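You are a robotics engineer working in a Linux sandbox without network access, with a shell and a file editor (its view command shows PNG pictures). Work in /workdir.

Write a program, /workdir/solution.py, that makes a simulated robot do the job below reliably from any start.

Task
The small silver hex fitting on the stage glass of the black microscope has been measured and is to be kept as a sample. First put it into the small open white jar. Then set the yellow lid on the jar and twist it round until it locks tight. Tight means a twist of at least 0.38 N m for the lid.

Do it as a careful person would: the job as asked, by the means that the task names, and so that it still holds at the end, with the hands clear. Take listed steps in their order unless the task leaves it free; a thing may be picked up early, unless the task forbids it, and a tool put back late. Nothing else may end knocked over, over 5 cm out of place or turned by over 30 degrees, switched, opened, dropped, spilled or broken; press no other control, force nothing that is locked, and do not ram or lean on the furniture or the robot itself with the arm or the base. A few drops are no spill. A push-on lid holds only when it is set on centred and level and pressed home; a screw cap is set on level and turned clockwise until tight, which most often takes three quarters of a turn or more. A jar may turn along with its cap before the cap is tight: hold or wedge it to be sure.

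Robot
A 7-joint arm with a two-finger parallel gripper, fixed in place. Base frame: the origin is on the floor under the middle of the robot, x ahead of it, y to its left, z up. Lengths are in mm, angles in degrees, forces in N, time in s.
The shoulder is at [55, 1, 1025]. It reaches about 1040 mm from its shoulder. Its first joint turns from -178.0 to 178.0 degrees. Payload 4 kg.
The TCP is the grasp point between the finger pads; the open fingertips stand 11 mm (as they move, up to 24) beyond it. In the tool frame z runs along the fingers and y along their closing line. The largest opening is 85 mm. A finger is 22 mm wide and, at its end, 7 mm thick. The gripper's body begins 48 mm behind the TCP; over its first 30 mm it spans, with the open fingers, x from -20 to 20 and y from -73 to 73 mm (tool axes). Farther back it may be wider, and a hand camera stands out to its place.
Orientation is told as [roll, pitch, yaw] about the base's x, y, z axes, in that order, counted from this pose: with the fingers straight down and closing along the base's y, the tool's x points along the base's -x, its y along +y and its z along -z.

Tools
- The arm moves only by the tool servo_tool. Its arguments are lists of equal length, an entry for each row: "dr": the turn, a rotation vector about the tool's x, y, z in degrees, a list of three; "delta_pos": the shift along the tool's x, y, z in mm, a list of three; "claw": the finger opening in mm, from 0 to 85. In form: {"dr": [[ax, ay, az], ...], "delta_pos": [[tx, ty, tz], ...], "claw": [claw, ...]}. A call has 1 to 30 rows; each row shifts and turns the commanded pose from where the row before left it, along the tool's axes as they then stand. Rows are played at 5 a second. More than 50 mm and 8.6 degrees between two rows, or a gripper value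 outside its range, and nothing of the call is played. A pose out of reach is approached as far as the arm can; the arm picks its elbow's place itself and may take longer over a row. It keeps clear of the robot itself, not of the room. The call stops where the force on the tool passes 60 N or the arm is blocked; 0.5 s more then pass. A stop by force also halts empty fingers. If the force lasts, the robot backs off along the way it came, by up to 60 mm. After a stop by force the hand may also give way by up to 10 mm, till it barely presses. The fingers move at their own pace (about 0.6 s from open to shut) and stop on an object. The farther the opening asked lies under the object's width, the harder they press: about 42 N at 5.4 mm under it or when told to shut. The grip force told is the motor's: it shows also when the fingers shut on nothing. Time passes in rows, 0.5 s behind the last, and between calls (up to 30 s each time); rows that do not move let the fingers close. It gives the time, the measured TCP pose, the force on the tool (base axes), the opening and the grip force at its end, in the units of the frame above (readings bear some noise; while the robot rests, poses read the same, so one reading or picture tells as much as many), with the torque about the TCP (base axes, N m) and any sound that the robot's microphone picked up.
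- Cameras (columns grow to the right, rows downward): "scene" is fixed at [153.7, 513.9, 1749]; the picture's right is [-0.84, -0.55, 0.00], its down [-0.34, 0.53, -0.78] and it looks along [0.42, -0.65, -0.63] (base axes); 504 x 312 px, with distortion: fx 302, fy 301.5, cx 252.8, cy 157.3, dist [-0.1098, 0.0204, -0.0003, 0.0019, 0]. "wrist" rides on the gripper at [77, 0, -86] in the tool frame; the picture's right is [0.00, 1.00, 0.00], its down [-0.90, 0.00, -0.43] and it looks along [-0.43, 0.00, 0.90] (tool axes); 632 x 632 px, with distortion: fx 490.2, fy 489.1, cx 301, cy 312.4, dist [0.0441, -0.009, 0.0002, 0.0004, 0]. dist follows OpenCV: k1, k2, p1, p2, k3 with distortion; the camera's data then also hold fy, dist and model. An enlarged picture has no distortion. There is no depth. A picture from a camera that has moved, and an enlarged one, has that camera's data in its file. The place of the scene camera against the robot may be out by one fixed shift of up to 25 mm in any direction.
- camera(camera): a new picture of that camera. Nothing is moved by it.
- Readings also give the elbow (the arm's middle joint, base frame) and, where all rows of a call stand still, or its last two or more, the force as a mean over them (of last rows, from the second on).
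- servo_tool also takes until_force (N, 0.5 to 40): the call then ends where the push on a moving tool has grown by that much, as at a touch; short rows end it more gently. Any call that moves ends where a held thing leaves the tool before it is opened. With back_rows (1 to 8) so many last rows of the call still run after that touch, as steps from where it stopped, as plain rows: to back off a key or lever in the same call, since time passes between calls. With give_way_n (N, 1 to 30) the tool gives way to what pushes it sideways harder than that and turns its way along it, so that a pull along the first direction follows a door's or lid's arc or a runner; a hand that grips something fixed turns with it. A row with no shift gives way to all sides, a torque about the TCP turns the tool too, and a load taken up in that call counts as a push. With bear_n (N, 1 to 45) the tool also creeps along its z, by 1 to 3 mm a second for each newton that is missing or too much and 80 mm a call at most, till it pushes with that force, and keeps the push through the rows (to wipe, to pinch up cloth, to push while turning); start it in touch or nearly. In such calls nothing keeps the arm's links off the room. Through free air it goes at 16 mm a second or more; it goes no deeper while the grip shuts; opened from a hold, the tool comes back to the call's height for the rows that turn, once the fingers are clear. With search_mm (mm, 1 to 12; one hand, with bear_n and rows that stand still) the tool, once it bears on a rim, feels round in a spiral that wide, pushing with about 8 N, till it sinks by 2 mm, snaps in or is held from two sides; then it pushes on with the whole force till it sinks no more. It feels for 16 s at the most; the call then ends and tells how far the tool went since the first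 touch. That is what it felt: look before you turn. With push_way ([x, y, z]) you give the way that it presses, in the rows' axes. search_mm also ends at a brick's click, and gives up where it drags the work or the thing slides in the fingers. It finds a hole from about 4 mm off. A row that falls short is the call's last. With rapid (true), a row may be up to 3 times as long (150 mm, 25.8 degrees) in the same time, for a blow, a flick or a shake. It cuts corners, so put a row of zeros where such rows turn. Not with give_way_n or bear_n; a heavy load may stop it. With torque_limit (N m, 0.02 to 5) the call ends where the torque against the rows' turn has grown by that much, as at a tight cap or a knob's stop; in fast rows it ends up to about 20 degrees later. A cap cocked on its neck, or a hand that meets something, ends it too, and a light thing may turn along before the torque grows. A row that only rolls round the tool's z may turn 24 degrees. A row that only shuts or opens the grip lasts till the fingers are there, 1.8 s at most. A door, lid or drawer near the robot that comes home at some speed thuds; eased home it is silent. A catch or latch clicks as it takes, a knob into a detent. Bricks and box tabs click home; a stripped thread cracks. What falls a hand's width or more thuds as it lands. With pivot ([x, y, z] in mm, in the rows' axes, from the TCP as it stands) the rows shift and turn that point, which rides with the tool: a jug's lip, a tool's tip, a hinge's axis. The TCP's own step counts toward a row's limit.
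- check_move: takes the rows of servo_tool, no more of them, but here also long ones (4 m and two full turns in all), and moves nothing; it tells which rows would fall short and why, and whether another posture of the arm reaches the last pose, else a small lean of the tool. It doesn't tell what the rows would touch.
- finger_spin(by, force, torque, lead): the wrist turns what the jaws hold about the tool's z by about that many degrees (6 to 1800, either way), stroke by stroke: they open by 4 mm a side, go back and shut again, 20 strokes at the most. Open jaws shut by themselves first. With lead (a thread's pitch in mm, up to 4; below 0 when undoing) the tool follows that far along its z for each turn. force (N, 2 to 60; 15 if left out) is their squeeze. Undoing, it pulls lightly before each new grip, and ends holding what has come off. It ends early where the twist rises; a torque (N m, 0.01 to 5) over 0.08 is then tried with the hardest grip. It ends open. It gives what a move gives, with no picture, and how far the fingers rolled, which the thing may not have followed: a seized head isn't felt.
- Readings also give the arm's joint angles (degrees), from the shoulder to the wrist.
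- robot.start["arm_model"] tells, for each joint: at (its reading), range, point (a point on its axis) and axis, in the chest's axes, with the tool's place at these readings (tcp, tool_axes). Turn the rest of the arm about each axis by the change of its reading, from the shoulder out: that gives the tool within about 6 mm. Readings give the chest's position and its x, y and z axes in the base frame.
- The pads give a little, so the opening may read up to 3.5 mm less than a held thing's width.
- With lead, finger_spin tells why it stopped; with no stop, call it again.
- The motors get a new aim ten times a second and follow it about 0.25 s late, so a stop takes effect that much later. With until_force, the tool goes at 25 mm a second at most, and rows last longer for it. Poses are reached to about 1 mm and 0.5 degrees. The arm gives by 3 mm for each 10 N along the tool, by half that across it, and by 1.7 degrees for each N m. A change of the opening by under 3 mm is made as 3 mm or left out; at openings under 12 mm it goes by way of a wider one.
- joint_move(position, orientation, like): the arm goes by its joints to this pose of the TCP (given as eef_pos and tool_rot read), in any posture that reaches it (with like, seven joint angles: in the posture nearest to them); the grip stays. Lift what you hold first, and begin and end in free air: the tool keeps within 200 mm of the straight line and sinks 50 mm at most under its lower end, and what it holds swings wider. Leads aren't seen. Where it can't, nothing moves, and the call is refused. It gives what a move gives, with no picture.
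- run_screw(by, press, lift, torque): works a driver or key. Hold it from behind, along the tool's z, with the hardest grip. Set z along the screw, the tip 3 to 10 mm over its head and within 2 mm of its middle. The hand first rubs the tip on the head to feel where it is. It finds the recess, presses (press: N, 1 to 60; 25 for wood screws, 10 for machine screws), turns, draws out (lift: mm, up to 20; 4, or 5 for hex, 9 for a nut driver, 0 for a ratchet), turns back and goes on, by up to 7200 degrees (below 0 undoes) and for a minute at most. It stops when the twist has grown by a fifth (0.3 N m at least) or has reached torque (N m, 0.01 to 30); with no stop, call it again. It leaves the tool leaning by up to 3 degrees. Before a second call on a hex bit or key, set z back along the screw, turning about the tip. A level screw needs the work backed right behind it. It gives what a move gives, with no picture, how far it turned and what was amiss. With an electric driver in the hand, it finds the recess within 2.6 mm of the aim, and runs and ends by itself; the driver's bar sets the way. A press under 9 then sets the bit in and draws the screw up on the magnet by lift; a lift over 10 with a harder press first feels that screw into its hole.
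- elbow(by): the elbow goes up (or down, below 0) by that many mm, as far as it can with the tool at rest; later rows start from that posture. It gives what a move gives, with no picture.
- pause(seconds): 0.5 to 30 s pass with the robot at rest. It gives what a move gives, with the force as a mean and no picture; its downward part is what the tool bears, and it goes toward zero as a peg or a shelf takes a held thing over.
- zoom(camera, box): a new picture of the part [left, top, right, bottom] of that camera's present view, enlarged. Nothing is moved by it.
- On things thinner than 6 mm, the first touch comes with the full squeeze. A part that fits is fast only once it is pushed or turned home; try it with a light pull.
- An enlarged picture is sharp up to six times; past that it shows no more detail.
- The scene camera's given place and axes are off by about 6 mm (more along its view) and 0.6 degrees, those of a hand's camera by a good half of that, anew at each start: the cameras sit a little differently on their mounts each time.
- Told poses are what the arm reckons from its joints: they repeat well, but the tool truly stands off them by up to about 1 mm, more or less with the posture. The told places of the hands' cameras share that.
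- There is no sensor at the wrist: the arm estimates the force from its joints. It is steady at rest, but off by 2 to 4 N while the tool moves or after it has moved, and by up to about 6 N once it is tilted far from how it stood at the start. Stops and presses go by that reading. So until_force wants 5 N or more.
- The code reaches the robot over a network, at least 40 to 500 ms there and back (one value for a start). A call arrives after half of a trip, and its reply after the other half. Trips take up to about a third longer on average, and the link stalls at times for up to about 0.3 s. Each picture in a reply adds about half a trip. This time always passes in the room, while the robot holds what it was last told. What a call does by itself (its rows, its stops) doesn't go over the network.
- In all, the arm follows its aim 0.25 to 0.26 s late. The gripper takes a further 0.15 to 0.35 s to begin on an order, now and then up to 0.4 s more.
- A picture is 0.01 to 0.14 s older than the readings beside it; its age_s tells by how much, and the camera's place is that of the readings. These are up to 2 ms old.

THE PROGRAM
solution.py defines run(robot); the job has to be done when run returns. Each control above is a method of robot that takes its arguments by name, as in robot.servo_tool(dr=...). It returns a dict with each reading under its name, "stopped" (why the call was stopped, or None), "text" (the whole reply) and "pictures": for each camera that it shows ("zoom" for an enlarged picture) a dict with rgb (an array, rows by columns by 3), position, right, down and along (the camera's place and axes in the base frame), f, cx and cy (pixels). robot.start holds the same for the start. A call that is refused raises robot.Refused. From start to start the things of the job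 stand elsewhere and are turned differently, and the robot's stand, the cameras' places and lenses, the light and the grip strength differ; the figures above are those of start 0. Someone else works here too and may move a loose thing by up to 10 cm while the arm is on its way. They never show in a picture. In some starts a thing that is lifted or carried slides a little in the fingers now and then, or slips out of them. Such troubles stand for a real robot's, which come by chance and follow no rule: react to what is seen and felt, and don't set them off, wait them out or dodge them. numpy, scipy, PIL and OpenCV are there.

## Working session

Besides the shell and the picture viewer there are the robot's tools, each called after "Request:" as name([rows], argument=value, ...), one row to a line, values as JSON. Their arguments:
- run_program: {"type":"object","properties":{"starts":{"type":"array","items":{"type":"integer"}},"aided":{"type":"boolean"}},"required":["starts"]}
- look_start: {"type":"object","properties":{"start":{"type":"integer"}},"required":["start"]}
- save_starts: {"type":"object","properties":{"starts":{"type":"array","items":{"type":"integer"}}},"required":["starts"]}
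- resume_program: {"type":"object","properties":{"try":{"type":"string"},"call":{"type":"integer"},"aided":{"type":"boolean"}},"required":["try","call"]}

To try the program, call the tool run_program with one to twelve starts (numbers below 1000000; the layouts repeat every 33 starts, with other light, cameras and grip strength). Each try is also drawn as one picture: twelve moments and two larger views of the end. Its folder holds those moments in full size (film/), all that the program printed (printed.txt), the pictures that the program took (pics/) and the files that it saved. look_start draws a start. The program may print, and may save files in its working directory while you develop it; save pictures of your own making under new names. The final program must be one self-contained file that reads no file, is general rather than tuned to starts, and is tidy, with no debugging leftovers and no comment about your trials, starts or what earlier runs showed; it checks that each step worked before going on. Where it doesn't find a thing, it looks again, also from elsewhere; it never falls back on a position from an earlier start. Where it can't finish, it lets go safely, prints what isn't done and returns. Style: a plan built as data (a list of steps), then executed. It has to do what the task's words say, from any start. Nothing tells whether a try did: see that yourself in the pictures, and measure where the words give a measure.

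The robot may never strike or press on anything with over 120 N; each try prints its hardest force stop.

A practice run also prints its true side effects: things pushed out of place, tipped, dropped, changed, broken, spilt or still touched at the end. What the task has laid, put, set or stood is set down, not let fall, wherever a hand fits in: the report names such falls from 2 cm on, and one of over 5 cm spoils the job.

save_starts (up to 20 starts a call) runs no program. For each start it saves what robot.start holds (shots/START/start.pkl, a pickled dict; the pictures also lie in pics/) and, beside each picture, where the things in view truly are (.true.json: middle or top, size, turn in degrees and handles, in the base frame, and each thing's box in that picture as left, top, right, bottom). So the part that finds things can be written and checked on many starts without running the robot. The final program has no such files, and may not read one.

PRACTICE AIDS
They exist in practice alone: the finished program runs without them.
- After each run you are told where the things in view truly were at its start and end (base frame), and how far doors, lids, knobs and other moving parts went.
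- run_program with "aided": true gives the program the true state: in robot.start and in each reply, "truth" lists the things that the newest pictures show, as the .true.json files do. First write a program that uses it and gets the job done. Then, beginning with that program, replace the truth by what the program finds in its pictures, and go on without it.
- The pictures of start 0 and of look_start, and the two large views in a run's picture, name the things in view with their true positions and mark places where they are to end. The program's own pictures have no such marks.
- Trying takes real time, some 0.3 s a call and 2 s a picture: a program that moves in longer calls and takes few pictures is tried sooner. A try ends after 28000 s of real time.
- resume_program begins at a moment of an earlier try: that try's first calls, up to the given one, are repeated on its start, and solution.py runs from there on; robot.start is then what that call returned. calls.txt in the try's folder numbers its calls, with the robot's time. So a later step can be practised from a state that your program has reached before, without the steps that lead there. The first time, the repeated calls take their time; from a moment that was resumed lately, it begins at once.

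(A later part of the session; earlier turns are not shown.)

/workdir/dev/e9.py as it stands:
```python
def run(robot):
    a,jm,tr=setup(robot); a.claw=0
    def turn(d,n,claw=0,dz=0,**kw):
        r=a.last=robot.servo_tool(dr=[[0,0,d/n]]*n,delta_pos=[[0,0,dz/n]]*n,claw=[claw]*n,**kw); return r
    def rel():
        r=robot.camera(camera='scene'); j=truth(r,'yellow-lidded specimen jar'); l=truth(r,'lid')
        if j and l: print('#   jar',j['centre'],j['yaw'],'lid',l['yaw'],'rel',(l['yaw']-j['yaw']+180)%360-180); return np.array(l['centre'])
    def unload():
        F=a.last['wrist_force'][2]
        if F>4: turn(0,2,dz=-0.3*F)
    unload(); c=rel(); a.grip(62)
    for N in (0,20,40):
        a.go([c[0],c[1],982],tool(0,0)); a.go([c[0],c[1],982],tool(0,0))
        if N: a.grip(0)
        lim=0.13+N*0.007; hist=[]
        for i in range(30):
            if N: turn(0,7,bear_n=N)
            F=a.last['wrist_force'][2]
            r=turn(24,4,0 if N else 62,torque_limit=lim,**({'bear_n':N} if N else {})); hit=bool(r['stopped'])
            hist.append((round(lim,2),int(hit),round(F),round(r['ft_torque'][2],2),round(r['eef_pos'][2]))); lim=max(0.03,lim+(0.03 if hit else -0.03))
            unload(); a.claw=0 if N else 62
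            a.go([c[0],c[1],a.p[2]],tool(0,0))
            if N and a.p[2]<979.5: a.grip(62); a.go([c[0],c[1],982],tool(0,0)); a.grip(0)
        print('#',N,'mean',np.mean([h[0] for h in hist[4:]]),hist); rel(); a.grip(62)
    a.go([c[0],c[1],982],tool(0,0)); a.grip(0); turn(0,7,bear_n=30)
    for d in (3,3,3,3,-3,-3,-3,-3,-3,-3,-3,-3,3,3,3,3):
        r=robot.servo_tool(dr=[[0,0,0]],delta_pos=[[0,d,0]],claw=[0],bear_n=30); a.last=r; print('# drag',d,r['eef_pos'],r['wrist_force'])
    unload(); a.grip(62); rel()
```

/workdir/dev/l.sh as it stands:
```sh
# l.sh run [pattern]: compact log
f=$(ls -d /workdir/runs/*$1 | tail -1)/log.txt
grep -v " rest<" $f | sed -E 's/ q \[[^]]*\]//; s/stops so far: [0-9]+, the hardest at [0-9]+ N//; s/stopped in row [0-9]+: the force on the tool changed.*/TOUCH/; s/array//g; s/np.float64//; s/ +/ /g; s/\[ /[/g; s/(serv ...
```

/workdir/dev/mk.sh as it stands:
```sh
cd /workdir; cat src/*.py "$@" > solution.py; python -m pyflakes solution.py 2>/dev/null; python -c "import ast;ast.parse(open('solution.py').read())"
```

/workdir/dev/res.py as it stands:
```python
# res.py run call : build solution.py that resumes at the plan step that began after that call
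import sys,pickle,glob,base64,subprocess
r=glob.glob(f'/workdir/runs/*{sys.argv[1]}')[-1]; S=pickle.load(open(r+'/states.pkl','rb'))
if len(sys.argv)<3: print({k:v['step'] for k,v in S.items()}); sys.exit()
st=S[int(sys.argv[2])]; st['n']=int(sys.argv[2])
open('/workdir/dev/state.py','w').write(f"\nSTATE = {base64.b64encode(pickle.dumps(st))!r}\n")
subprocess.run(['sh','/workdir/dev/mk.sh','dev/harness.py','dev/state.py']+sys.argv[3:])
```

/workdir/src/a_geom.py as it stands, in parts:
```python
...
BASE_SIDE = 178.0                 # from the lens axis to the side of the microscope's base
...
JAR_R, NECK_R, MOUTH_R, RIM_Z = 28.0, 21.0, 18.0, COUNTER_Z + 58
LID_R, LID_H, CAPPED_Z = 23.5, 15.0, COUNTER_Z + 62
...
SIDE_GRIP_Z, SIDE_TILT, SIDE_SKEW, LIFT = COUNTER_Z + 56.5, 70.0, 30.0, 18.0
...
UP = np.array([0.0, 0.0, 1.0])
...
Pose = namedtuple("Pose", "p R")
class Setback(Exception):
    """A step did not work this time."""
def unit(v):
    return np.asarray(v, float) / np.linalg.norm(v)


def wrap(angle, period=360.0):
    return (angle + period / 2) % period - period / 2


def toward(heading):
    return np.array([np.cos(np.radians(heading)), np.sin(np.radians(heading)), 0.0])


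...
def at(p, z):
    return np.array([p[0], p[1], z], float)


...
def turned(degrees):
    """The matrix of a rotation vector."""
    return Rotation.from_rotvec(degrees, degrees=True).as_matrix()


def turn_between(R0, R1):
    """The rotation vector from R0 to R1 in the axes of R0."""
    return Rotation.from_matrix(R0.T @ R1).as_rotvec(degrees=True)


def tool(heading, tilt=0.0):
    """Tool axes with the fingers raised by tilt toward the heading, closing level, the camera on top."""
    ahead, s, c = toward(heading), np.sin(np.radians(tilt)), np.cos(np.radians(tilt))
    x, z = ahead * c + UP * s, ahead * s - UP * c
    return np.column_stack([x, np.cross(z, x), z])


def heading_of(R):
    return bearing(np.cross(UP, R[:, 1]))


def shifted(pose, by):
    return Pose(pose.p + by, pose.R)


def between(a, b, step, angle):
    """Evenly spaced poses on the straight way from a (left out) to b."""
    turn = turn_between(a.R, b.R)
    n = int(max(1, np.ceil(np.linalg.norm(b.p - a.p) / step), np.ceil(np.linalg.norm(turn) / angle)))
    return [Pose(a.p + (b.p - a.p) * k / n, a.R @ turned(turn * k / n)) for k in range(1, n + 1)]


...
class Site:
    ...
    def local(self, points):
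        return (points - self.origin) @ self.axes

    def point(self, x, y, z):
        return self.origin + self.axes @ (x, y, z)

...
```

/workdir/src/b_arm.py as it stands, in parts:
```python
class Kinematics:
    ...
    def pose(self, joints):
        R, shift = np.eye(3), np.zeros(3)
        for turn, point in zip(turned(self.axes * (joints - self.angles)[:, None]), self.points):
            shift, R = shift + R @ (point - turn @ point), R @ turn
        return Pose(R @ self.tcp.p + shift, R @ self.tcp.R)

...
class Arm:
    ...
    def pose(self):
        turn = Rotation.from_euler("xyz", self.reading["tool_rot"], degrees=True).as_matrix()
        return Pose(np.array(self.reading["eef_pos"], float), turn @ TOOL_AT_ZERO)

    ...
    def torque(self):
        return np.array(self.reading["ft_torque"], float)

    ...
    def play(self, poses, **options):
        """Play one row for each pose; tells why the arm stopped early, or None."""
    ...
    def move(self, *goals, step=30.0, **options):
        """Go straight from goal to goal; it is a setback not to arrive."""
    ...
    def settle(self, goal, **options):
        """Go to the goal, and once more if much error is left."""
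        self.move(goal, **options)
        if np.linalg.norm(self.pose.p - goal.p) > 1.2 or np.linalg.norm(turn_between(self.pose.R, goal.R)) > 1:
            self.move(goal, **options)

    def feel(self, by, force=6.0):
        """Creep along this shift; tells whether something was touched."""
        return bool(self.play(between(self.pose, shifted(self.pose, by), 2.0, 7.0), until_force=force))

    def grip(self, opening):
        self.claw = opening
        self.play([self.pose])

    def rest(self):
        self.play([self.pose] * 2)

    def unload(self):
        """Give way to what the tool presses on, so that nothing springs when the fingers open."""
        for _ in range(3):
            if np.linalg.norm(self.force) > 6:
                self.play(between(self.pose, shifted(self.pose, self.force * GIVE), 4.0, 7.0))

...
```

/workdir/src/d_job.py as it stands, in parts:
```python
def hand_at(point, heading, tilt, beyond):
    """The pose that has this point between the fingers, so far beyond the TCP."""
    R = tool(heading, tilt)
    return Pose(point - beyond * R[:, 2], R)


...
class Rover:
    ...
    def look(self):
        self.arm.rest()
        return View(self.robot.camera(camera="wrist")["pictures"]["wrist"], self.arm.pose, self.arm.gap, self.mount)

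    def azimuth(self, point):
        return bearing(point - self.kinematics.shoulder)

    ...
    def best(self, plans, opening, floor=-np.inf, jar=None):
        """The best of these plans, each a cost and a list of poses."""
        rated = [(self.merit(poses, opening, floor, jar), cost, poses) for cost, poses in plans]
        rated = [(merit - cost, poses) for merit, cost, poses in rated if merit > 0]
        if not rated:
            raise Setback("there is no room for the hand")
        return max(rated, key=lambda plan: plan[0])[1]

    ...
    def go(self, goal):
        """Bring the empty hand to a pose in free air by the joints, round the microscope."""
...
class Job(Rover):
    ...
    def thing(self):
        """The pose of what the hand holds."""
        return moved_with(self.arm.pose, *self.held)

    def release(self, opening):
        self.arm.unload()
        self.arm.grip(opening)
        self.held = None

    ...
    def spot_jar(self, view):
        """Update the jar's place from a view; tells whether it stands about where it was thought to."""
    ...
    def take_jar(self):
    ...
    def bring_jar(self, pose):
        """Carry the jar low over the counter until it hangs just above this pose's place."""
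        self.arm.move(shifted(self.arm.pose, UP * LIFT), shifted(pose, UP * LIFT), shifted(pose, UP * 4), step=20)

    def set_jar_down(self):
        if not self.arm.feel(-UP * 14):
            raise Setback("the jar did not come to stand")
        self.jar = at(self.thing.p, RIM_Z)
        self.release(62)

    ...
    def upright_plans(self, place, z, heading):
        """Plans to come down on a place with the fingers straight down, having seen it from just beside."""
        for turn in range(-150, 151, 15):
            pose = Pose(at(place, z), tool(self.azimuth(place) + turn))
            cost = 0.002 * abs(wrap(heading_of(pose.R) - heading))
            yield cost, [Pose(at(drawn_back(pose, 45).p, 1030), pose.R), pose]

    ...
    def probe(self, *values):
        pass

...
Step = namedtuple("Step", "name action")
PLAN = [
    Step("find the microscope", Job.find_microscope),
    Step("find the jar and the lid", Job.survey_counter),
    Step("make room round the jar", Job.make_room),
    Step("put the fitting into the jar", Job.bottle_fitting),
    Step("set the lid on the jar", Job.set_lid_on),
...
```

```bash
cd /workdir; cat > dev/x3.py <<'EOF'

def experiment(j):
    arm, axes, site = j.arm, j.site.axes, j.site
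    WF, WG = np.array([12.0, 35.0, 35.0]), np.array([0.45, 0.6, 0.5])
    j.take_jar()
    j.bring_jar(hand_at(site.point(-70, BASE_SIDE + JAR_R + 22, SIDE_GRIP_Z), site.yaw - 90 + 45, SIDE_TILT, 14))
    arm.rest(); level, tare = arm.pose.R, arm.force
    def press(share, turn, k=0.8):
        missing = WF * share - (arm.force - tare) @ axes
        R = arm.pose.R @ turned(0.8 * turn_between(arm.pose.R, turned(-UP * turn) @ level))
        lid = j.thing.p - axes @ (k * missing * WG)
        goal = Pose(lid + R @ arm.pose.R.T @ (arm.pose.p - j.thing.p), R)
        if arm.play(between(arm.pose, goal, 4.0, 2.0) + [goal] * 2): raise Setback("hard")
        return np.r_[(arm.force - tare) @ axes, arm.torque[2] + np.cross(arm.pose.p - j.thing.p, arm.force - tare)[2] / 1000]
    def rel():
        t = {t['name'][:3]: t for t in j.robot.camera(camera='wrist')['truth']}
        return wrap(t['lid']['yaw'] - t['yel']['yaw']), t['yel']['yaw'], t['yel']['tilt']
    def free(turn):
        rec = []
        for k in range(40):
            rec.append(press(0, turn + (k % 2) * 1.5, 0))
        print('# free', np.round(np.mean(rec, 0), 3).tolist(), np.round(np.std(rec, 0), 3).tolist())
    free(0)
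    arm.feel(-axes[:, 1] * 36); arm.feel(-UP * 12)
    for share in (0.35, 0.65, 0.95, 1, 1): press(share, 0)
    turn = 0
    for b in range(14):
        rec = []
        for k in range(10):
            turn += 0.25; rec.append(press(1, turn, 0.3))
        print('#', round(turn, 1), np.round(np.mean(rec, 0), 3).tolist(), np.round(np.std(rec, 0)[3], 3), rel())
    for share in (0.4, 0, 0): press(share, turn)
    arm.move(shifted(arm.pose, axes @ (0, 22, 4)))
    free(turn)
    j.set_jar_down()
PLAN[:] = [Step("wedge the jar", experiment)]
EOF
python dev/res.py 032_start0 96 dev/x3.py
```

```text
(no output)
```

Request:
resume_program(try="runs/032_start0", call=96, aided=true)

```text
start 0: the program ran to its end; ended at 261 s after 76 calls; force stops 0; side effects: none; picture: runs/037_start0/film.png
truly, at the start (base frame, mm): hex fitting middle [668.0, -235.0, 1155.0], turned 179.0 degrees; yellow-lidded specimen jar middle [479.0, 144.0, 943.0], turned 160.0 degrees; measuring microscope lamp dial middle [541.0, -90.0, 978.0], turned to 180.0 degrees (shut 0.0, open 180.0); lid middle [550.0, 220.0, 921.0], turned -90.0 degrees; measuring microscope stage middle [690.0, -201.0, 1114.0], slid to 0.0 (shut -20.0, open 20.0); measuring microscope cross slide middle [689.0, -200.0, 1062.0], slid to 0.0 (shut -20.0, open 20.0)
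truly, at the end (base frame, mm): yellow-lidded specimen jar middle [630.0, 18.0, 943.0], turned 35.0 degrees; lid middle [630.0, 18.0, 968.0], turned -126.0 degrees; measuring microscope lamp dial middle [541.0, -90.0, 978.0], turned to 180.0 degrees (shut 0.0, open 180.0); third counter unit shallow drawer middle [630.0, 155.0, 766.0], slid to 0.0 (shut 0.0, open 394.0); measuring microscope cross slide middle [689.0, -200.0, 1062.0], slid to 0.0 (shut -20.0, open 20.0); measuring microscope stage middle [690.0, -201.0, 1114.0], slid to 0.0 (shut -20.0, open 20.0); instrument case middle [900.0, 140.0, 944.0], turned -90.0 degrees; measuring microscope front feed screw middle [524.0, -263.0, 1062.0], turned to 0.0 degrees (shut -3600.0, open 3600.0); micrometer case middle [650.0, 420.0, 926.0], turned -90.0 degrees; instrument case middle [850.0, 340.0, 927.0], turned -93.0 degrees; outside micrometer middle [650.0, 415.0, 935.0], turned -90.0 degrees
truly, parts that move: measuring microscope lamp dial turns from 0 (shut) to 180 (open) degrees: 180 at the start, 180 to 180 on the way, 180 at the end; measuring microscope stage slides from -20 (shut) to 20 (open) mm: 0 at the start, 0 to 0 on the way, 0 at the end; measuring microscope cross slide slides from -20 (shut) to 20 (open) mm: 0 at the start, 0 to 0 on the way, 0 at the end; third counter unit shallow drawer slides from 0 (shut) to 394 (open) mm: 0 at the start, 0 to 0 on the way, 0 at the end; fourth counter unit shallow drawer slides from 0 (shut) to 394 (open) mm: 0 at the start, 0 to 0 on the way, 0 at the end; measuring microscope front feed screw turns from -3600 (shut) to 3600 (open) degrees: 0 at the start, 0 to 0 on the way, 0 at the end
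```

```bash
cd /workdir; grep -E "^#|Error|Setback|wedge the jar:" $(ls -d runs/*start0 | tail -1)/log.txt | cut -c1-200
```

```text
# free [0.511, 0.22, -0.611, -0.082] [0.471, 0.417, 0.515, 0.098]
# 2.5 [10.348, 32.759, 33.747, -0.186] 0.094 (-160.0, 35.0, 0)
wedge the jar: hard
```

```bash
cd /workdir; grep -E "press<" $(ls -d runs/*start0 | tail -1)/log.txt | tail -22 | sed -E 's/ q \[[^]]*\]//; s/servo press<experiment<action//' | cut -c1-260
```

```text
144 t222 servo press<free<experiment [614.6  36.8 978.9] h-45.8 t70.0 r-0.2 F [ 1.2 -0.5  0.3] Tz -0.2 g 46.7 42.0 
145 t223 servo press<free<experiment [614.7  36.7 979. ] h-46.9 t70.4 r-0.0 F [ 0.2 -1.2 -2.3] Tz -0.1 g 46.7 41.9 
146 t224 servo press<free<experiment [614.6  36.5 979.1] h-45.9 t69.9 r-0.1 F [ 0.1 -1.5 -1.9] Tz 0.0 g 46.7 41.8 
147 t225 servo press<free<experiment [614.8  36.7 979.5] h-46.9 t69.9 r-0.6 F [ 0.7 -0.6 -1.4] Tz -0.14 g 46.7 41.3 
150 t232  [613.5  16.1 975. ] h-45.5 t70.3 r-0.3 F [1.4 5.3 8.4] Tz -0.02 g 46.7 41.2 
151 t233  [613.   16.  974.9] h-44.8 t70.6 r-0.5 F [ 2.9 14.5 17.3] Tz 0.04 g 46.7 41.2 
152 t235  [613.1  15.9 974.5] h-44.6 t70.7 r-0.5 F [ 9.4 23.4 27.1] Tz 0.15 g 46.7 40.9 
153 t236  [613.3  15.8 974.5] h-45.0 t70.6 r-0.5 F [11.4 28.7 32.4] Tz 0.18 g 46.7 40.9 
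154 t238  [613.4  15.8 974.5] h-45.2 t70.5 r-0.4 F [10.1 31.6 33.7] Tz 0.08 g 46.7 41.0 
155 t239  [613.5  15.6 974.9] h-45.8 t70.2 r-0.3 F [ 9.9 30.5 33.3] Tz 0.24 g 46.7 41.5 
156 t240  [613.4  15.6 974.9] h-45.7 t70.2 r-0.3 F [10.4 31.  33.1] Tz 0.24 g 46.7 41.3 
157 t241  [613.9  15.6 974.9] h-46.4 t70.0 r-0.3 F [11.1 30.4 32.4] Tz 0.25 g 46.7 41.7 
158 t242  [613.8  15.6 974.8] h-46.4 t70.1 r-0.3 F [11.5 30.9 32.1] Tz 0.2 g 46.7 41.0 
159 t243  [614.   15.6 974.8] h-46.6 t70.2 r-0.3 F [10.6 31.5 33.9] Tz 0.22 g 46.7 41.9 
160 t244  [614.2  15.8 974.7] h-47.1 t70.2 r-0.1 F [11.7 33.2 33.6] Tz 0.02 g 46.7 41.3 
161 t246  [614.3  15.8 974.8] h-47.2 t70.0 r-0.2 F [11.8 32.4 33.9] Tz 0.04 g 46.7 41.5 
162 t247  [614.4  15.8 974.8] h-47.5 t70.1 r-0.2 F [12.  31.7 32.1] Tz 0.27 g 46.7 41.3 
163 t248  [614.5  15.8 974.8] h-47.5 t70.1 r-0.2 F [11.1 33.1 33.1] Tz 0.21 g 46.7 41.5 
164 t249  [614.6  15.8 974.8] h-48.0 t70.0 r-0.2 F [11.  32.6 32.8] Tz 0.27 g 46.7 41.5 
166 t250  [614.7  15.8 974.8] h-48.0 t70.1 r-0.3 F [12.2 31.7 32. ] Tz 0.31 g 46.7 41.3 
167 t252  [615.2  15.6 974.9] h-48.6 t70.0 r-0.2 F [11.4 32.7 33.3] Tz 0.23 g 46.7 41.7 
168 t253  [615.3  16.  975.3] h-48.6 t70.0 r-0.2 F [-1.9  1.1  2.4] Tz 0.03 g 46.7 41.0 stops so far: 1 stopped in row 3: the arm was blocked (hand on something outside); the commanded pose is now the measured one
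```

```bash
cd /workdir; cat > dev/x3.py <<'EOF'

def experiment(j):
    arm, axes, site = j.arm, j.site.axes, j.site
    j.take_jar()
    j.bring_jar(hand_at(site.point(-70, BASE_SIDE + JAR_R + 22, SIDE_GRIP_Z), site.yaw - 90 + 42, SIDE_TILT, 14))
    arm.rest(); level, tare = arm.pose.R, arm.force
    way = axes @ unit([-12, -35, -35])
    def press(turn, n=1, N=45):
        rows = dict(dr=[(arm.pose.R.T @ (-UP * turn / n)).tolist()] * n, delta_pos=[[0, 0, 0]] * n, claw=[0] * n)
        arm.reading = j.robot.servo_tool(**rows, pivot=[0, 0, 14], bear_n=N, push_way=(arm.pose.R.T @ way).tolist())
        if arm.reading['stopped']: raise Setback(arm.reading['stopped'])
        return np.r_[(arm.force - tare) @ axes, arm.torque[2] + np.cross(arm.pose.p - j.thing.p, arm.force - tare)[2] / 1000, heading_of(arm.pose.R)]
    def rel():
        t = {t['name'][:3]: t for t in j.robot.camera(camera='wrist')['truth']}
        return wrap(t['lid']['yaw'] - t['yel']['yaw']), t['yel']['yaw'], t['yel']['tilt']
    arm.feel(-axes[:, 1] * 36); arm.feel(-UP * 12)
    press(0, 15)
    turn = 0
    for b in range(14):
        rec = []
        for k in range(20):
            turn += 0.12; rec.append(press(0.12))
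        print('#', round(turn, 1), np.round(np.mean(rec, 0), 3).tolist(), np.round(np.std(rec, 0)[3], 3), rel())
    press(0, 15, 2)
    arm.move(shifted(arm.pose, axes @ (0, 22, 4)))
    j.set_jar_down()
PLAN[:] = [Step("wedge the jar", experiment)]
EOF
python dev/res.py 032_start0 96 dev/x3.py
```

```text
(no output)
```

Request:
resume_program(try="runs/032_start0", call=96, aided=true)

```text
start 0: the program ran to its end; ended at 410 s after 312 calls; force stops 0; side effects: none; picture: runs/038_start0/film.png
truly, at the start (base frame, mm): hex fitting middle [668.0, -235.0, 1155.0], turned 179.0 degrees; yellow-lidded specimen jar middle [479.0, 144.0, 943.0], turned 160.0 degrees; measuring microscope lamp dial middle [541.0, -90.0, 978.0], turned to 180.0 degrees (shut 0.0, open 180.0); lid middle [550.0, 220.0, 921.0], turned -90.0 degrees; measuring microscope stage middle [690.0, -201.0, 1114.0], slid to 0.0 (shut -20.0, open 20.0); measuring microscope cross slide middle [689.0, -200.0, 1062.0], slid to 0.0 (shut -20.0, open 20.0)
truly, at the end (base frame, mm): yellow-lidded specimen jar middle [619.0, 29.0, 943.0], turned 5.0 degrees; lid middle [619.0, 29.0, 968.0], turned -159.0 degrees; measuring microscope lamp dial middle [541.0, -90.0, 978.0], turned to 180.0 degrees (shut 0.0, open 180.0); third counter unit shallow drawer middle [630.0, 155.0, 766.0], slid to 0.0 (shut 0.0, open 394.0); measuring microscope cross slide middle [689.0, -200.0, 1062.0], slid to 0.0 (shut -20.0, open 20.0); measuring microscope stage middle [690.0, -201.0, 1114.0], slid to 0.0 (shut -20.0, open 20.0); instrument case middle [900.0, 140.0, 944.0], turned -90.0 degrees; measuring microscope front feed screw middle [524.0, -263.0, 1062.0], turned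 to 0.0 degrees (shut -3600.0, open 3600.0); instrument case middle [850.0, 340.0, 927.0], turned -93.0 degrees; micrometer case middle [650.0, 420.0, 926.0], turned -90.0 degrees; fourth counter unit shallow drawer middle [630.0, -310.0, 765.0], slid to 0.0 (shut 0.0, open 394.0); outside micrometer middle [650.0, 415.0, 935.0], turned -90.0 degrees
truly, parts that move: measuring microscope lamp dial turns from 0 (shut) to 180 (open) degrees: 180 at the start, 180 to 180 on the way, 180 at the end; measuring microscope stage slides from -20 (shut) to 20 (open) mm: 0 at the start, 0 to 0 on the way, 0 at the end; measuring microscope cross slide slides from -20 (shut) to 20 (open) mm: 0 at the start, 0 to 0 on the way, 0 at the end; third counter unit shallow drawer slides from 0 (shut) to 394 (open) mm: 0 at the start, 0 to 0 on the way, 0 at the end; fourth counter unit shallow drawer slides from 0 (shut) to 394 (open) mm: 0 at the start, 0 to 0 on the way, 0 at the end; measuring microscope front feed screw turns from -3600 (shut) to 3600 (open) degrees: 0 at the start, 0 to 0 on the way, 0 at the end
```

```bash
cd /workdir; grep -E "^#|Error|Setback|wedge the jar:" $(ls -d runs/*start0 | tail -1)/log.txt | cut -c1-200
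```

```text
# 2.4 [6.147, 24.443, 39.565, -0.245, -47.945] 0.093 (-160.0, 34.0, 1)
# 4.8 [5.323, 24.681, 39.71, -0.121, -50.224] 0.061 (-160.0, 32.0, 2)
# 7.2 [3.535, 24.823, 40.865, -0.079, -52.537] 0.067 (-162.0, 31.0, 2)
# 9.6 [0.318, 25.288, 41.44, 0.079, -55.046] 0.079 (-161.0, 28.0, 3)
# 12.0 [1.19, 25.477, 41.255, -0.231, -57.488] 0.109 (-162.0, 26.0, 3)
# 14.4 [1.612, 25.038, 41.085, -0.197, -59.997] 0.065 (-162.0, 23.0, 3)
# 16.8 [1.218, 25.602, 40.6, -0.238, -62.413] 0.062 (-162.0, 20.0, 3)
# 19.2 [0.599, 26.848, 39.47, -0.341, -64.877] 0.063 (-162.0, 17.0, 3)
# 21.6 [0.296, 26.363, 40.015, -0.229, -67.136] 0.071 (-162.0, 15.0, 2)
# 24.0 [1.733, 26.59, 39.4, -0.169, -69.222] 0.076 (-163.0, 14.0, 3)
# 26.4 [0.735, 27.055, 39.275, -0.137, -71.562] 0.065 (-164.0, 13.0, 3)
# 28.8 [1.564, 27.143, 38.505, -0.278, -73.846] 0.097 (-164.0, 11.0, 3)
# 31.2 [2.634, 26.529, 37.925, -0.322, -76.235] 0.088 (-165.0, 10.0, 3)
# 33.6 [4.479, 26.508, 37.815, -0.35, -78.687] 0.112 (-165.0, 7.0, 1)
```

```bash
cd /workdir; cat > dev/x1.py <<'EOF'

def experiment(j):
    a = j.arm
    a.claw = 62
    sight, grasp = j.best(j.upright_plans(j.jar, 985, j.azimuth(j.jar)), 62)
    j.go(sight); j.spot_jar(j.look())
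    a.move(Pose(at(j.jar, 1000), grasp.R)); a.settle(Pose(at(j.jar, 981), grasp.R)); a.grip(0)
    def turn(d, n, **kw):
        a.reading = j.robot.servo_tool(dr=[[0, 0, d / n]] * n, delta_pos=[[0, 0, 0]] * n, claw=[0] * n, **kw); return a.reading['stopped']
    for N in (40, 3):
        a.play([a.pose] * 8, bear_n=N)
        for s in (1, -1, 1, -1):
            turn(s * 12, 2, bear_n=N); rec = [a.torque[2]]
            for t in (0.5, 0.5, 1, 2, 4): rec.append(j.robot.pause(seconds=t)['ft_torque'][2])
            print('# relax', N, s, rec)
        limit, rec, yaw0 = 0.25 if N > 10 else 0.1, [], heading_of(a.pose.R)
        for k in range(40):
            s = 1 if heading_of(a.pose.R) > yaw0 else -1
            j.robot.pause(seconds=3)
            stop = turn(s * 12, 4, torque_limit=limit)
            rec.append(round(limit, 2) * (1 if stop else -1))
            limit = max(0.02, limit + (0.02 if stop else -0.02))
        print('#', N, rec, a.force)
    j.release(62)
PLAN[:] = [Step("set the lid on the jar", experiment)]
EOF
python dev/res.py 032_start0 63 dev/x1.py
```

```text
(no output)
```

Request:
resume_program(try="runs/032_start0", call=63, aided=true)

```text
start 0: the program ran to its end; ended at 606 s after 217 calls; force stops 0; side effects: none; picture: runs/039_start0/film.png
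truly, at the start (base frame, mm): hex fitting middle [668.0, -235.0, 1155.0], turned 179.0 degrees; yellow-lidded specimen jar middle [479.0, 144.0, 943.0], turned 160.0 degrees; measuring microscope lamp dial middle [541.0, -90.0, 978.0], turned to 180.0 degrees (shut 0.0, open 180.0); lid middle [550.0, 220.0, 921.0], turned -90.0 degrees; measuring microscope stage middle [690.0, -201.0, 1114.0], slid to 0.0 (shut -20.0, open 20.0); measuring microscope cross slide middle [689.0, -200.0, 1062.0], slid to 0.0 (shut -20.0, open 20.0)
truly, at the end (base frame, mm): hex fitting middle [476.0, 170.0, 933.0], turned -60.0 degrees; yellow-lidded specimen jar middle [483.0, 166.0, 943.0], turned -171.0 degrees; lid middle [550.0, 220.0, 921.0], turned -90.0 degrees; third counter unit shallow drawer middle [630.0, 155.0, 766.0], slid to 0.0 (shut 0.0, open 394.0); measuring microscope lamp dial middle [541.0, -90.0, 978.0], turned to 180.0 degrees (shut 0.0, open 180.0); micrometer case middle [650.0, 420.0, 926.0], turned -90.0 degrees; outside micrometer middle [650.0, 415.0, 935.0], turned -90.0 degrees; instrument case middle [850.0, 340.0, 927.0], turned -93.0 degrees; instrument case middle [900.0, 140.0, 944.0], turned -90.0 degrees; measuring microscope cross slide middle [689.0, -200.0, 1062.0], slid to 0.0 (shut -20.0, open 20.0); measuring microscope front feed screw middle [524.0, -263.0, 1062.0], turned to 0.0 degrees (shut -3600.0, open 3600.0); measuring microscope stage middle [690.0, -201.0, 1114.0], slid to 0.0 (shut -20.0, open 20.0)
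truly, parts that move: measuring microscope lamp dial turns from 0 (shut) to 180 (open) degrees: 180 at the start, 180 to 180 on the way, 180 at the end; measuring microscope stage slides from -20 (shut) to 20 (open) mm: 0 at the start, 0 to 0 on the way, 0 at the end; measuring microscope cross slide slides from -20 (shut) to 20 (open) mm: 0 at the start, 0 to 0 on the way, 0 at the end; third counter unit shallow drawer slides from 0 (shut) to 394 (open) mm: 0 at the start, 0 to 0 on the way, 0 at the end; measuring microscope front feed screw turns from -3600 (shut) to 3600 (open) degrees: 0 at the start, 0 to 0 on the way, 0 at the end
```

```bash
cd /workdir; grep -E "^#|Error|Setback|on the jar:" $(ls -d runs/*start0 | tail -1)/log.txt | cut -c1-400
```

```text
# relax 40 1 [np.float64(0.14), 0.01, 0.01, 0.01, 0.01, 0.0]
# relax 40 -1 [np.float64(-0.15), 0.02, 0.03, 0.03, 0.03, 0.03]
# relax 40 1 [np.float64(0.06), -0.06, -0.07, -0.07, -0.08, -0.07]
# relax 40 -1 [np.float64(-0.24), -0.12, -0.11, -0.11, -0.1, -0.11]
# 40 [0.25, -0.27, -0.25, -0.23, -0.21, -0.19, -0.17, -0.15, -0.13, 0.11, -0.13, -0.11, -0.09, 0.07, 0.09, -0.11, 0.09, 0.11, 0.13, -0.15, -0.13, 0.11, 0.13, -0.15, -0.13, 0.11, -0.13, -0.11, 0.09, -0.11, -0.09, -0.07, -0.05, 0.03, 0.05, 0.07, 0.09, -0.11, -0.09, -0.07] [-0.1 -0.2  0.6]
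# relax 3 1 [np.float64(-0.04), -0.05, -0.05, -0.05, -0.05, -0.05]
# relax 3 -1 [np.float64(-0.02), -0.02, -0.02, -0.02, -0.03, -0.04]
# relax 3 1 [np.float64(-0.08), -0.08, -0.08, -0.08, -0.08, -0.08]
# relax 3 -1 [np.float64(0.0), -0.01, -0.01, 0.0, 0.0, -0.01]
# 3 [-0.1, -0.08, 0.06, -0.08, 0.06, -0.08, -0.06, -0.04, 0.02, 0.04, 0.06, -0.08, 0.06, -0.08, -0.06, -0.04, 0.02, 0.04, 0.06, -0.08, 0.06, -0.08, -0.06, -0.04, 0.02, 0.04, -0.06, -0.04, -0.02, 0.02, 0.04, -0.06, -0.04, -0.02, -0.02, 0.02, 0.04, 0.06, -0.08, -0.06] [ 0.  -1.4  1.4]
```

```bash
cd /workdir; sh dev/l.sh 039_start0 "^(7[0-9]|8[0-3]) " 200; sed -n '/^7[0-4] /p' runs/039_start0/calls.txt | cut -c1-300
```

```text
70 t117 experiment<action [476.9 161.3 979.2] h21.6 t1.4 r-0.2 F [-5. -4.1 39.3] Tz 0.04 g 40.5 40.0 
71 t118 turn<experiment<action [478.6 163.4 978.7] h10.1 t1.6 r-0.4 F [-1.1 -1.9 38.2] Tz 0.14 g 40.5 40.5 
72 t119 pause experiment<action [478.6 163.4 978.7] h9.7 t1.6 r-0.4 F [-0.2 -1.2 38.4] Tz 0.01 g 40.5 40.3 
73 t120 pause experiment<action [478.7 163.3 978.7] h9.7 t1.7 r-0.4 F [-0.2 -1.3 38.4] Tz 0.01 g 40.5 40.7 
74 t121 pause experiment<action [478.8 163.3 978.7] h9.7 t1.7 r-0.4 F [0.1 -1.4 38.4] Tz 0.01 g 40.5 40.7 
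75 t124 pause experiment<action [478.8 163.3 978.6] h9.7 t1.7 r-0.4 F [0.1 -1.4 38.4] Tz 0.01 g 40.5 40.6 
76 t128 pause experiment<action [479. 163.3 978.6] h9.7 t1.7 r-0.4 F [-0.1 -1.3 38.3] Tz 0.0 g 40.5 40.5 
77 t130 turn<experiment<action [479.2 163.2 978.7] h21.3 t1.9 r-0.2 F [-0.3 -1.1 39.1] Tz -0.15 g 40.5 40.0 
78 t131 pause experiment<action [479.3 163.2 978.7] h21.7 t1.9 r-0.2 F [-0.2 -1.2 39.3] Tz 0.02 g 40.5 40.8 
79 t132 pause experiment<action [479.3 163.2 978.7] h21.7 t1.9 r-0.2 F [-0.2 -1.3 39.3] Tz 0.03 g 40.5 40.4 
80 t133 pause experiment<action [479.3 163.3 978.7] h21.7 t1.9 r-0.2 F [0. -1.2 39.3] Tz 0.03 g 40.5 40.2 
81 t136 pause experiment<action [479.4 163.3 978.7] h21.7 t1.9 r-0.2 F [0.1 -1.2 39.2] Tz 0.03 g 40.5 40.9 
82 t140 pause experiment<action [479.4 163.3 978.7] h21.7 t1.9 r-0.2 F [0.3 -1.1 39.2] Tz 0.03 g 40.5 40.7 
83 t141 turn<experiment<action [479.9 162.7 978.8] h9.9 t1.9 r-0.4 F [-0.1 -0.2 37.8] Tz 0.06 g 40.5 39.9 
70 116.8 s servo_tool
71 117.7 s servo_tool
72 118.8 s pause
73 119.8 s pause
74 121.4 s pause
```

```bash
cd /workdir; python - <<'EOF'
s=open('dev/x1.py').read()
a=s.index("        for s in (1, -1, 1, -1):"); b=s.index("        limit, rec, yaw0")
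s=s[:a]+s[b:]
s=s.replace("j.robot.pause(seconds=3)","a.play([a.pose] * 8, bear_n=N)").replace("turn(s * 12, 4, torque_limit=limit)","turn(s * 24, 8, torque_limit=limit, bear_n=N)").replace("(40, 3)","(40, 20, 3)").replace("range(40)","range(30)")
open('dev/x1.py','w').write(s)
EOF
python dev/res.py 032_start0 63 dev/x1.py
```

```text
(no output)
```

Request:
resume_program(try="runs/032_start0", call=63, aided=true)

```text
start 0: the program ran to its end; ended at 512 s after 190 calls; force stops 0; side effects: instrument case was pushed out of place; specimen jar yellow was pushed out of place; instrument case is still touched; picture: runs/040_start0/film.png
truly, at the start (base frame, mm): hex fitting middle [668.0, -235.0, 1155.0], turned 179.0 degrees; yellow-lidded specimen jar middle [479.0, 144.0, 943.0], turned 160.0 degrees; measuring microscope lamp dial middle [541.0, -90.0, 978.0], turned to 180.0 degrees (shut 0.0, open 180.0); lid middle [550.0, 220.0, 921.0], turned -90.0 degrees; measuring microscope stage middle [690.0, -201.0, 1114.0], slid to 0.0 (shut -20.0, open 20.0); measuring microscope cross slide middle [689.0, -200.0, 1062.0], slid to 0.0 (shut -20.0, open 20.0)
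truly, at the end (base frame, mm): yellow-lidded specimen jar middle [890.0, 502.0, 943.0], turned -51.0 degrees; instrument case middle [985.0, 409.0, 927.0], turned -90.0 degrees; digital indicator cord middle [998.0, 519.0, 986.0]; micrometer case middle [650.0, 420.0, 926.0], turned -90.0 degrees; outside micrometer middle [650.0, 415.0, 935.0], turned -90.0 degrees; digital indicator head middle [797.0, 639.0, 1079.0], slid to 60.0 (shut 0.0, open 60.0); instrument case middle [900.0, 140.0, 944.0], turned -90.0 degrees; lid middle [564.0, 254.0, 921.0], turned -79.0 degrees; third counter unit shallow drawer middle [630.0, 155.0, 766.0], slid to 0.0 (shut 0.0, open 394.0)
truly, parts that move: measuring microscope lamp dial turns from 0 (shut) to 180 (open) degrees: 180 at the start, 180 to 180 on the way, 180 at the end; measuring microscope stage slides from -20 (shut) to 20 (open) mm: 0 at the start, 0 to 0 on the way, 0 at the end; measuring microscope cross slide slides from -20 (shut) to 20 (open) mm: 0 at the start, 0 to 0 on the way, 0 at the end; third counter unit shallow drawer slides from 0 (shut) to 394 (open) mm: 0 at the start, 0 to 0 on the way, 0 at the end; digital indicator head slides from 0 (shut) to 60 (open) mm: 60 at the start, 60 to 60 on the way, 60 at the end
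```

```bash
cd /workdir; grep -E "^#|Error|Setback|on the jar:" $(ls -d runs/*start0 | tail -1)/log.txt | cut -c1-400;  sh dev/l.sh 040_start0 "^(7[0-9]|8[0-3]) " 200
```

```text
# 40 [0.25, 0.27, 0.29, 0.31, -0.33, -0.31, 0.29, 0.31, 0.33, -0.35, 0.33, -0.35, 0.33, 0.35, -0.37, -0.35, 0.33, 0.35, 0.37, 0.39, 0.41, 0.43, 0.45, 0.47, 0.49, 0.51, 0.53, 0.55, -0.57, -0.55] [-27.7  -6.7  26.6]
# 20 [-0.25, -0.23, -0.21, 0.19, -0.21, 0.19, 0.21, 0.23, 0.25, -0.27, -0.25, -0.23, 0.21, -0.23, -0.21, -0.19, 0.17, -0.19, 0.17, -0.19, 0.17, 0.19, 0.21, -0.23, 0.21, 0.23, 0.25, -0.27, -0.25, -0.23] [-20.7  -1.9   7. ]
# 3 [0.1, 0.12, 0.14, -0.16, -0.14, 0.12, 0.14, 0.16, 0.18, -0.2, -0.18, -0.16, -0.14, 0.12, -0.14, 0.12, 0.14, -0.16, -0.14, -0.12, -0.1, 0.08, 0.1, 0.12, -0.14, -0.12, -0.1, 0.08, 0.1, -0.12] [-3.2 -0.4 -0.1]
70 t117 experiment<action [476.2 162.2 979.2] h21.0 t1.3 r-0.1 F [-6.3 -3.5 38.7] Tz 0.04 g 40.5 40.4 
71 t119 experiment<action [476.7 162.5 979. ] h21.1 t1.4 r-0.2 F [-5.4 -2.8 40.4] Tz 0.04 g 40.5 41.0 
72 t120 turn<experiment<action [479.1 163.5 979.2] h26.1 t1.6 r0.0 F [-0.4 -1.9 2.5] Tz -0.04 g 40.5 40.5 stopped in row 3: the torque grew by the amount asked; the commanded pose is now the measured 
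73 t122 experiment<action [480. 163.8 978.8] h26.1 t2.5 r0.0 F [-6.9 -4.6 39.5] Tz -0.04 g 40.5 41.0 
74 t124 turn<experiment<action [482.4 165.6 979. ] h19.9 t2.9 r-0.1 F [-1.1 -1.4 3.3] Tz -0.03 g 40.5 40.9 stopped in row 3: the torque grew by the amount asked; the commanded pose is now the measured
75 t126 experiment<action [483.2 166.2 978.6] h19.9 t3.6 r-0.1 F [-8.1 -4.5 39.4] Tz -0.03 g 40.5 40.9 
76 t128 turn<experiment<action [486.5 167.6 979. ] h28.6 t3.9 r0.5 F [-1.1 -1.1 3. ] Tz -0.09 g 40.5 40.9 stopped in row 4: the torque grew by the amount asked; the commanded pose is now the measured 
77 t130 experiment<action [488.1 168.7 978.2] h28.5 t4.8 r0.7 F [-9.3 -4.4 39.7] Tz -0.12 g 40.7 42.2 
78 t132 turn<experiment<action [493. 171. 978.6] h17.0 t5.5 r0.0 F [0.3 0. 3. ] Tz -0.18 g 40.7 41.2 stopped in row 5: the torque grew by the amount asked; the commanded pose is now the measured one
79 t134 experiment<action [496.4 171.8 978. ] h17.0 t6.5 r-0.1 F [-6.8 -3. 38.2] Tz -0.12 g 40.7 42.0 
80 t137 turn<experiment<action [500.5 175.7 977.7] h40.7 t7.5 r2.1 F [0.6 1.4 38.4] Tz 0.05 g 41.2 42.3 
81 t140 experiment<action [500.6 175.4 977.5] h41.0 t7.4 r2.1 F [-0.2 0.8 40.7] Tz 0.16 g 41.2 42.1 
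82 t142 turn<experiment<action [501.8 172.9 977.3] h17.3 t7.4 r0.5 F [1. -1.2 40. ] Tz 0.13 g 41.6 41.9 
83 t145 experiment<action [501.7 172.9 977.3] h17.1 t7.4 r0.5 F [0.7 -1. 40.2] Tz 0.02 g 41.6 41.7 
```

```bash
cd /workdir; cat > dev/x3.py <<'EOF'

def experiment(j):
    arm, axes, site = j.arm, j.site.axes, j.site
    j.take_jar()
    j.bring_jar(hand_at(site.point(-20, BASE_SIDE + JAR_R + 22, SIDE_GRIP_Z), site.yaw - 90 + 25, SIDE_TILT, 14))
    arm.rest(); level, tare = arm.pose.R, arm.force
    def rows(shift, n, **kw):
        arm.reading = j.robot.servo_tool(dr=[[0, 0, 0]] * n, delta_pos=[(arm.pose.R.T @ axes @ shift / n).tolist()] * n, claw=[0] * n, **kw)
        j.probe(*((arm.force - tare) @ axes), *site.local(j.thing.p))
    arm.feel(-UP * 12)
    rows((0, 0, -14), 4); rows((-20, 0, 0), 5); rows((20, 0, 0), 5); rows((0, 0, 12), 4)
    arm.feel(-axes[:, 1] * 36); arm.feel(-UP * 12)
    rows((0, -22, -6), 4)
    rows((-25, 0, 0), 5); rows((-15, 0, 0), 3); rows((0, 0, -10), 3); rows((-15, 0, 0), 3); rows((-15, 0, 0), 3)
    arm.unload()
    arm.move(shifted(arm.pose, axes @ (0, 22, 4)))
    j.set_jar_down()
PLAN[:] = [Step("wedge the jar", experiment)]
EOF
python dev/res.py 032_start0 96 dev/x3.py
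```

```text
(no output)
```

Request:
resume_program(try="runs/032_start0", call=96, aided=true)

```text
start 0: the program ran to its end; ended at 207 s after 40 calls; force stops 0; side effects: none; picture: runs/041_start0/film.png
truly, at the start (base frame, mm): hex fitting middle [668.0, -235.0, 1155.0], turned 179.0 degrees; yellow-lidded specimen jar middle [479.0, 144.0, 943.0], turned 160.0 degrees; measuring microscope lamp dial middle [541.0, -90.0, 978.0], turned to 180.0 degrees (shut 0.0, open 180.0); lid middle [550.0, 220.0, 921.0], turned -90.0 degrees; measuring microscope stage middle [690.0, -201.0, 1114.0], slid to 0.0 (shut -20.0, open 20.0); measuring microscope cross slide middle [689.0, -200.0, 1062.0], slid to 0.0 (shut -20.0, open 20.0)
truly, at the end (base frame, mm): yellow-lidded specimen jar middle [615.0, 24.0, 943.0], turned 21.0 degrees; lid middle [615.0, 24.0, 968.0], turned -142.0 degrees; measuring microscope lamp dial middle [541.0, -90.0, 978.0], turned to 180.0 degrees (shut 0.0, open 180.0); third counter unit shallow drawer middle [630.0, 155.0, 766.0], slid to 0.0 (shut 0.0, open 394.0); measuring microscope cross slide middle [689.0, -200.0, 1062.0], slid to 0.0 (shut -20.0, open 20.0); measuring microscope stage middle [690.0, -201.0, 1114.0], slid to 0.0 (shut -20.0, open 20.0); instrument case middle [900.0, 140.0, 944.0], turned -90.0 degrees; measuring microscope front feed screw middle [524.0, -263.0, 1062.0], turned to 0.0 degrees (shut -3600.0, open 3600.0); micrometer case middle [650.0, 420.0, 926.0], turned -90.0 degrees; instrument case middle [850.0, 340.0, 927.0], turned -93.0 degrees; outside micrometer middle [650.0, 415.0, 935.0], turned -90.0 degrees; fourth counter unit shallow drawer middle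 [630.0, -310.0, 765.0], slid to 0.0 (shut 0.0, open 394.0)
truly, parts that move: measuring microscope lamp dial turns from 0 (shut) to 180 (open) degrees: 180 at the start, 180 to 180 on the way, 180 at the end; measuring microscope stage slides from -20 (shut) to 20 (open) mm: 0 at the start, 0 to 0 on the way, 0 at the end; measuring microscope cross slide slides from -20 (shut) to 20 (open) mm: 0 at the start, 0 to 0 on the way, 0 at the end; third counter unit shallow drawer slides from 0 (shut) to 394 (open) mm: 0 at the start, 0 to 0 on the way, 0 at the end; fourth counter unit shallow drawer slides from 0 (shut) to 394 (open) mm: 0 at the start, 0 to 0 on the way, 0 at the end; measuring microscope front feed screw turns from -3600 (shut) to 3600 (open) degrees: 0 at the start, 0 to 0 on the way, 0 at the end
```

```bash
cd /workdir; grep -E "^#|Error|Setback|wedge the jar:" $(ls -d runs/*start0 | tail -1)/log.txt | sed -E 's/fit\[[^]]*\]\S+ //; s/ +/ /g' | cut -c1-200
```

```text
# probe [ -2.1 0.8 22.9 -18.7 229.4 969.8] jar[675, 26, 943]y17t0 lid[675, 26, 968]y-143t1 REL -160
# probe [ 4.8 -1.2 21.1 -35.3 228. 970.1] jar[659, 25, 943]y17t1 lid[659, 25, 968]y-142t1 REL -159
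# probe [ -6.2 -0. 21.8 -19.8 228.5 969.9] jar[674, 25, 943]y16t0 lid[674, 25, 968]y-143t0 REL -159
# probe [ -1.9 -1.4 3.9 -19.1 228.4 970.3] jar[675, 25, 943]y17t0 lid[675, 25, 968]y-143t0 REL -160
# probe [ -3.3 21.7 14.1 -17.7 207.2 970.5] jar[676, 5, 943]y16t3 lid[676, 4, 969]y-141t3 REL -157
# probe [ 8.5 20.3 11. -36.8 206.8 970.8] jar[657, 5, 944]y19t3 lid[657, 4, 969]y-140t3 REL -159
# probe [ 8.1 19.6 11.6 -52.1 206.7 970.9] jar[642, 5, 944]y20t3 lid[642, 4, 969]y-140t3 REL -160
# probe [ 5.6 22.2 27.2 -52.9 206.6 970.4] jar[641, 5, 943]y19t3 lid[641, 4, 968]y-141t3 REL -160
# probe [ 10.7 20.1 27.1 -64.9 206.6 970.4] jar[629, 5, 943]y21t3 lid[629, 4, 969]y-140t3 REL -161
# probe [ 15.2 19.5 27.5 -77.9 206.3 970.5] jar[616, 5, 943]y22t4 lid[615, 4, 969]y-140t4 REL -162
```

```bash
cd /workdir; cat > dev/lp3.py <<'EOF'
import numpy as np
from scipy.optimize import linprog
# wall at -y; point contact on the lid's top at (rho, alpha), given Fz; most clockwise torque
def solve(alpha,rho,Fz=45,rf=24,hw=(20,38),mw=.3,mp=.6,mu=.25):
    W=lambda p,f: np.r_[f,np.cross(p,f)]; z=np.array([0,0,1.]); cols=[]
    for a in np.radians(np.arange(0,360,15)):
        e=np.array([np.cos(a),np.sin(a),0])
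        for b in np.radians(np.arange(0,360,15)): cols.append(W(rf*e,z+mu*np.array([np.cos(b),np.sin(b),0])))
    for h in hw:
        for b in np.radians(np.arange(0,360,15)): cols.append(W([0,-28,h],np.array([mw*np.cos(b),1,mw*np.sin(b)])))
    n0=len(cols); a=np.radians(alpha); p=rho*np.array([np.sin(a),np.cos(a),0])+62*z
    for b in np.radians(np.arange(0,360,5)): cols.append(W(p,-z+mp*np.array([np.cos(b),np.sin(b),0])))
    A=np.array(cols).T; pad=np.arange(len(cols))>=n0
    r=linprog(A[5]*pad,A_eq=np.vstack([A,pad]),b_eq=np.r_[np.zeros(6),Fz]); F=A[:3]*pad@r.x
    return -r.fun/1000,F
for hw,mw,mp in (((20,),.25,.6),((20,38),.25,.6),((20,),.32,.6),((20,38),.32,.6),((20,38),.32,.8),((20,38),.32,.5)):
    print(hw,mw,mp)
    for rho in (17,21):
        print('  rho',rho,' '.join(f"{al}:{t:.2f}({F[0]:.0f},{F[1]:.0f})" for al in (30,40,50,60,70,80,90,110) for t,F in [solve(al,rho,hw=hw,mw=mw,mp=mp)]))
EOF
python dev/lp3.py
```

```text
(20,) 0.25 0.6
  rho 17 30:0.25(1,-27) 40:0.28(-1,-27) 50:0.31(-3,-27) 60:0.34(-6,-26) 70:0.36(-8,-26) 80:0.39(-10,-25) 90:0.41(-13,-24) 110:0.44(-16,-22)
  rho 21 30:0.30(1,-27) 40:0.33(-2,-27) 50:0.36(-5,-27) 60:0.39(-8,-26) 70:0.41(-11,-25) 80:0.43(-14,-23) 90:0.41(-14,-19) 110:0.37(-13,-14)
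(20, 38) 0.25 0.6
  rho 17 30:0.28(4,-27) 40:0.31(2,-27) 50:0.34(-1,-27) 60:0.37(-3,-27) 70:0.39(-6,-26) 80:0.41(-8,-26) 90:0.42(-10,-25) 110:0.44(-15,-22)
  rho 21 30:0.33(3,-27) 40:0.36(-0,-27) 50:0.39(-3,-27) 60:0.41(-6,-26) 70:0.42(-10,-25) 80:0.43(-14,-23) 90:0.41(-14,-19) 110:0.37(-13,-14)
(20,) 0.32 0.6
  rho 17 30:0.25(2,-27) 40:0.29(-1,-27) 50:0.32(-3,-27) 60:0.34(-6,-26) 70:0.37(-8,-26) 80:0.39(-10,-25) 90:0.41(-12,-24) 110:0.44(-15,-22)
  rho 21 30:0.30(1,-27) 40:0.34(-2,-27) 50:0.37(-4,-27) 60:0.40(-7,-26) 70:0.42(-10,-25) 80:0.45(-13,-24) 90:0.47(-15,-22) 110:0.44(-16,-16)
(20, 38) 0.32 0.6
  rho 17 30:0.29(4,-27) 40:0.32(2,-27) 50:0.35(-1,-27) 60:0.37(-3,-27) 70:0.39(-5,-26) 80:0.41(-7,-26) 90:0.43(-9,-25) 110:0.45(-12,-24)
  rho 21 30:0.34(3,-27) 40:0.37(0,-27) 50:0.40(-3,-27) 60:0.42(-6,-26) 70:0.44(-8,-26) 80:0.46(-12,-24) 90:0.47(-15,-22) 110:0.44(-16,-16)
(20, 38) 0.32 0.8
  rho 17 30:0.32(1,-36) 40:0.37(-2,-36) 50:0.42(-4,-36) 60:0.46(-7,-35) 70:0.49(-10,-35) 80:0.52(-13,-34) 90:0.55(-16,-32) 110:0.57(-21,-28)
  rho 21 30:0.38(0,-36) 40:0.43(-3,-36) 50:0.48(-7,-35) 60:0.52(-10,-34) 70:0.55(-14,-33) 80:0.56(-19,-31) 90:0.52(-19,-25) 110:0.44(-16,-16)
(20, 38) 0.32 0.5
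  rho 17 30:0.27(5,-22) 40:0.29(4,-22) 50:0.31(1,-22) 60:0.33(-1,-22) 70:0.34(-3,-22) 80:0.36(-5,-22) 90:0.37(-6,-22) 110:0.38(-9,-21)
  rho 21 30:0.31(4,-22) 40:0.34(2,-22) 50:0.36(-0,-22) 60:0.37(-3,-22) 70:0.39(-6,-22) 80:0.40(-8,-21) 90:0.42(-11,-20) 110:0.43(-16,-16)
```

```bash
cd /workdir; cat > dev/x4.py <<'EOF'

ALPHA, RHO, DIR, STEPS = 72, 19, 25, (12, 10, 6, 6, 6)
def experiment(j):
    arm, axes, site = j.arm, j.site.axes, j.site
    arm.claw = 0
    spot = at(j.jar, CAPPED_Z) + RHO * toward(site.yaw + 90 - ALPHA)
    corner = np.array([-11, 0, 24.0])
    plans = []
    for skew, tilt in itertools.product(range(-30, 91, 10), range(30, 56, 5)):
        for side in (-1, 1):
            R = tool(site.yaw - 90 + skew, tilt); R = turned(toward(heading_of(R)) * 8 * side) @ R
            c = corner + (0, 8 * np.sign(-R[2, 1]), 0)
            touch = Pose(spot - R @ c, R)
            plans.append((0.003 * abs(skew) + 0.01 * abs(tilt - 40), [shifted(touch, UP * 30 + axes[:, 1] * 30), shifted(touch, -axes[:, 1] * 10), touch]))
    off, _, touch = j.best(plans, 0)
    c = touch.R.T @ (spot - touch.p); print('# corner', c, 'skew', heading_of(touch.R) - site.yaw + 90, 'jar', site.local(j.jar))
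    j.go(off); arm.grip(0)
    arm.settle(shifted(touch, UP * 6), until_force=8); arm.rest(); tare = arm.force
    def rows(shift, n, **kw):
        way = axes @ unit([0, 0.1, -1])
        arm.reading = j.robot.servo_tool(dr=[[0, 0, 0]] * n, delta_pos=[(arm.pose.R.T @ axes @ shift / n).tolist()] * n, claw=[0] * n, bear_n=45, push_way=(arm.pose.R.T @ way).tolist(), **kw)
        P = arm.pose.p + arm.pose.R @ c; F = arm.force - tare
        j.probe(*(F @ axes), *((P - j.jar) @ axes), np.cross(P - j.jar, F)[2] / 10)
        if arm.reading['stopped']: raise Setback(arm.reading['stopped'])
    arm.feel(-UP * 14); print('# touch', arm.pose.p + arm.pose.R @ c - spot)
    rows(np.zeros(3), 8)
    d = -toward(90 - DIR)
    for s in STEPS: rows(d * s, int(np.ceil(s / 5)))
    rows(-d * 24, 4)
    arm.unload(); arm.move(shifted(arm.pose, UP * 15)); j.probe()
PLAN[:] = [Step("twist the lid tight", experiment)]
EOF
cat > dev/g.sh <<'EOF'
grep -E "^#|Error|error|^[a-z ]*: " $(ls -d /workdir/runs/*start$1 | tail -1)/log.txt | sed -E 's/fit\[[^]]*\]\S+ //; s/ +/ /g; s/lid\[[^]]*\]//' | cut -c1-${2:-200}
EOF
python dev/res.py 032_start0 112 dev/x4.py
```

```text
(no output)
```

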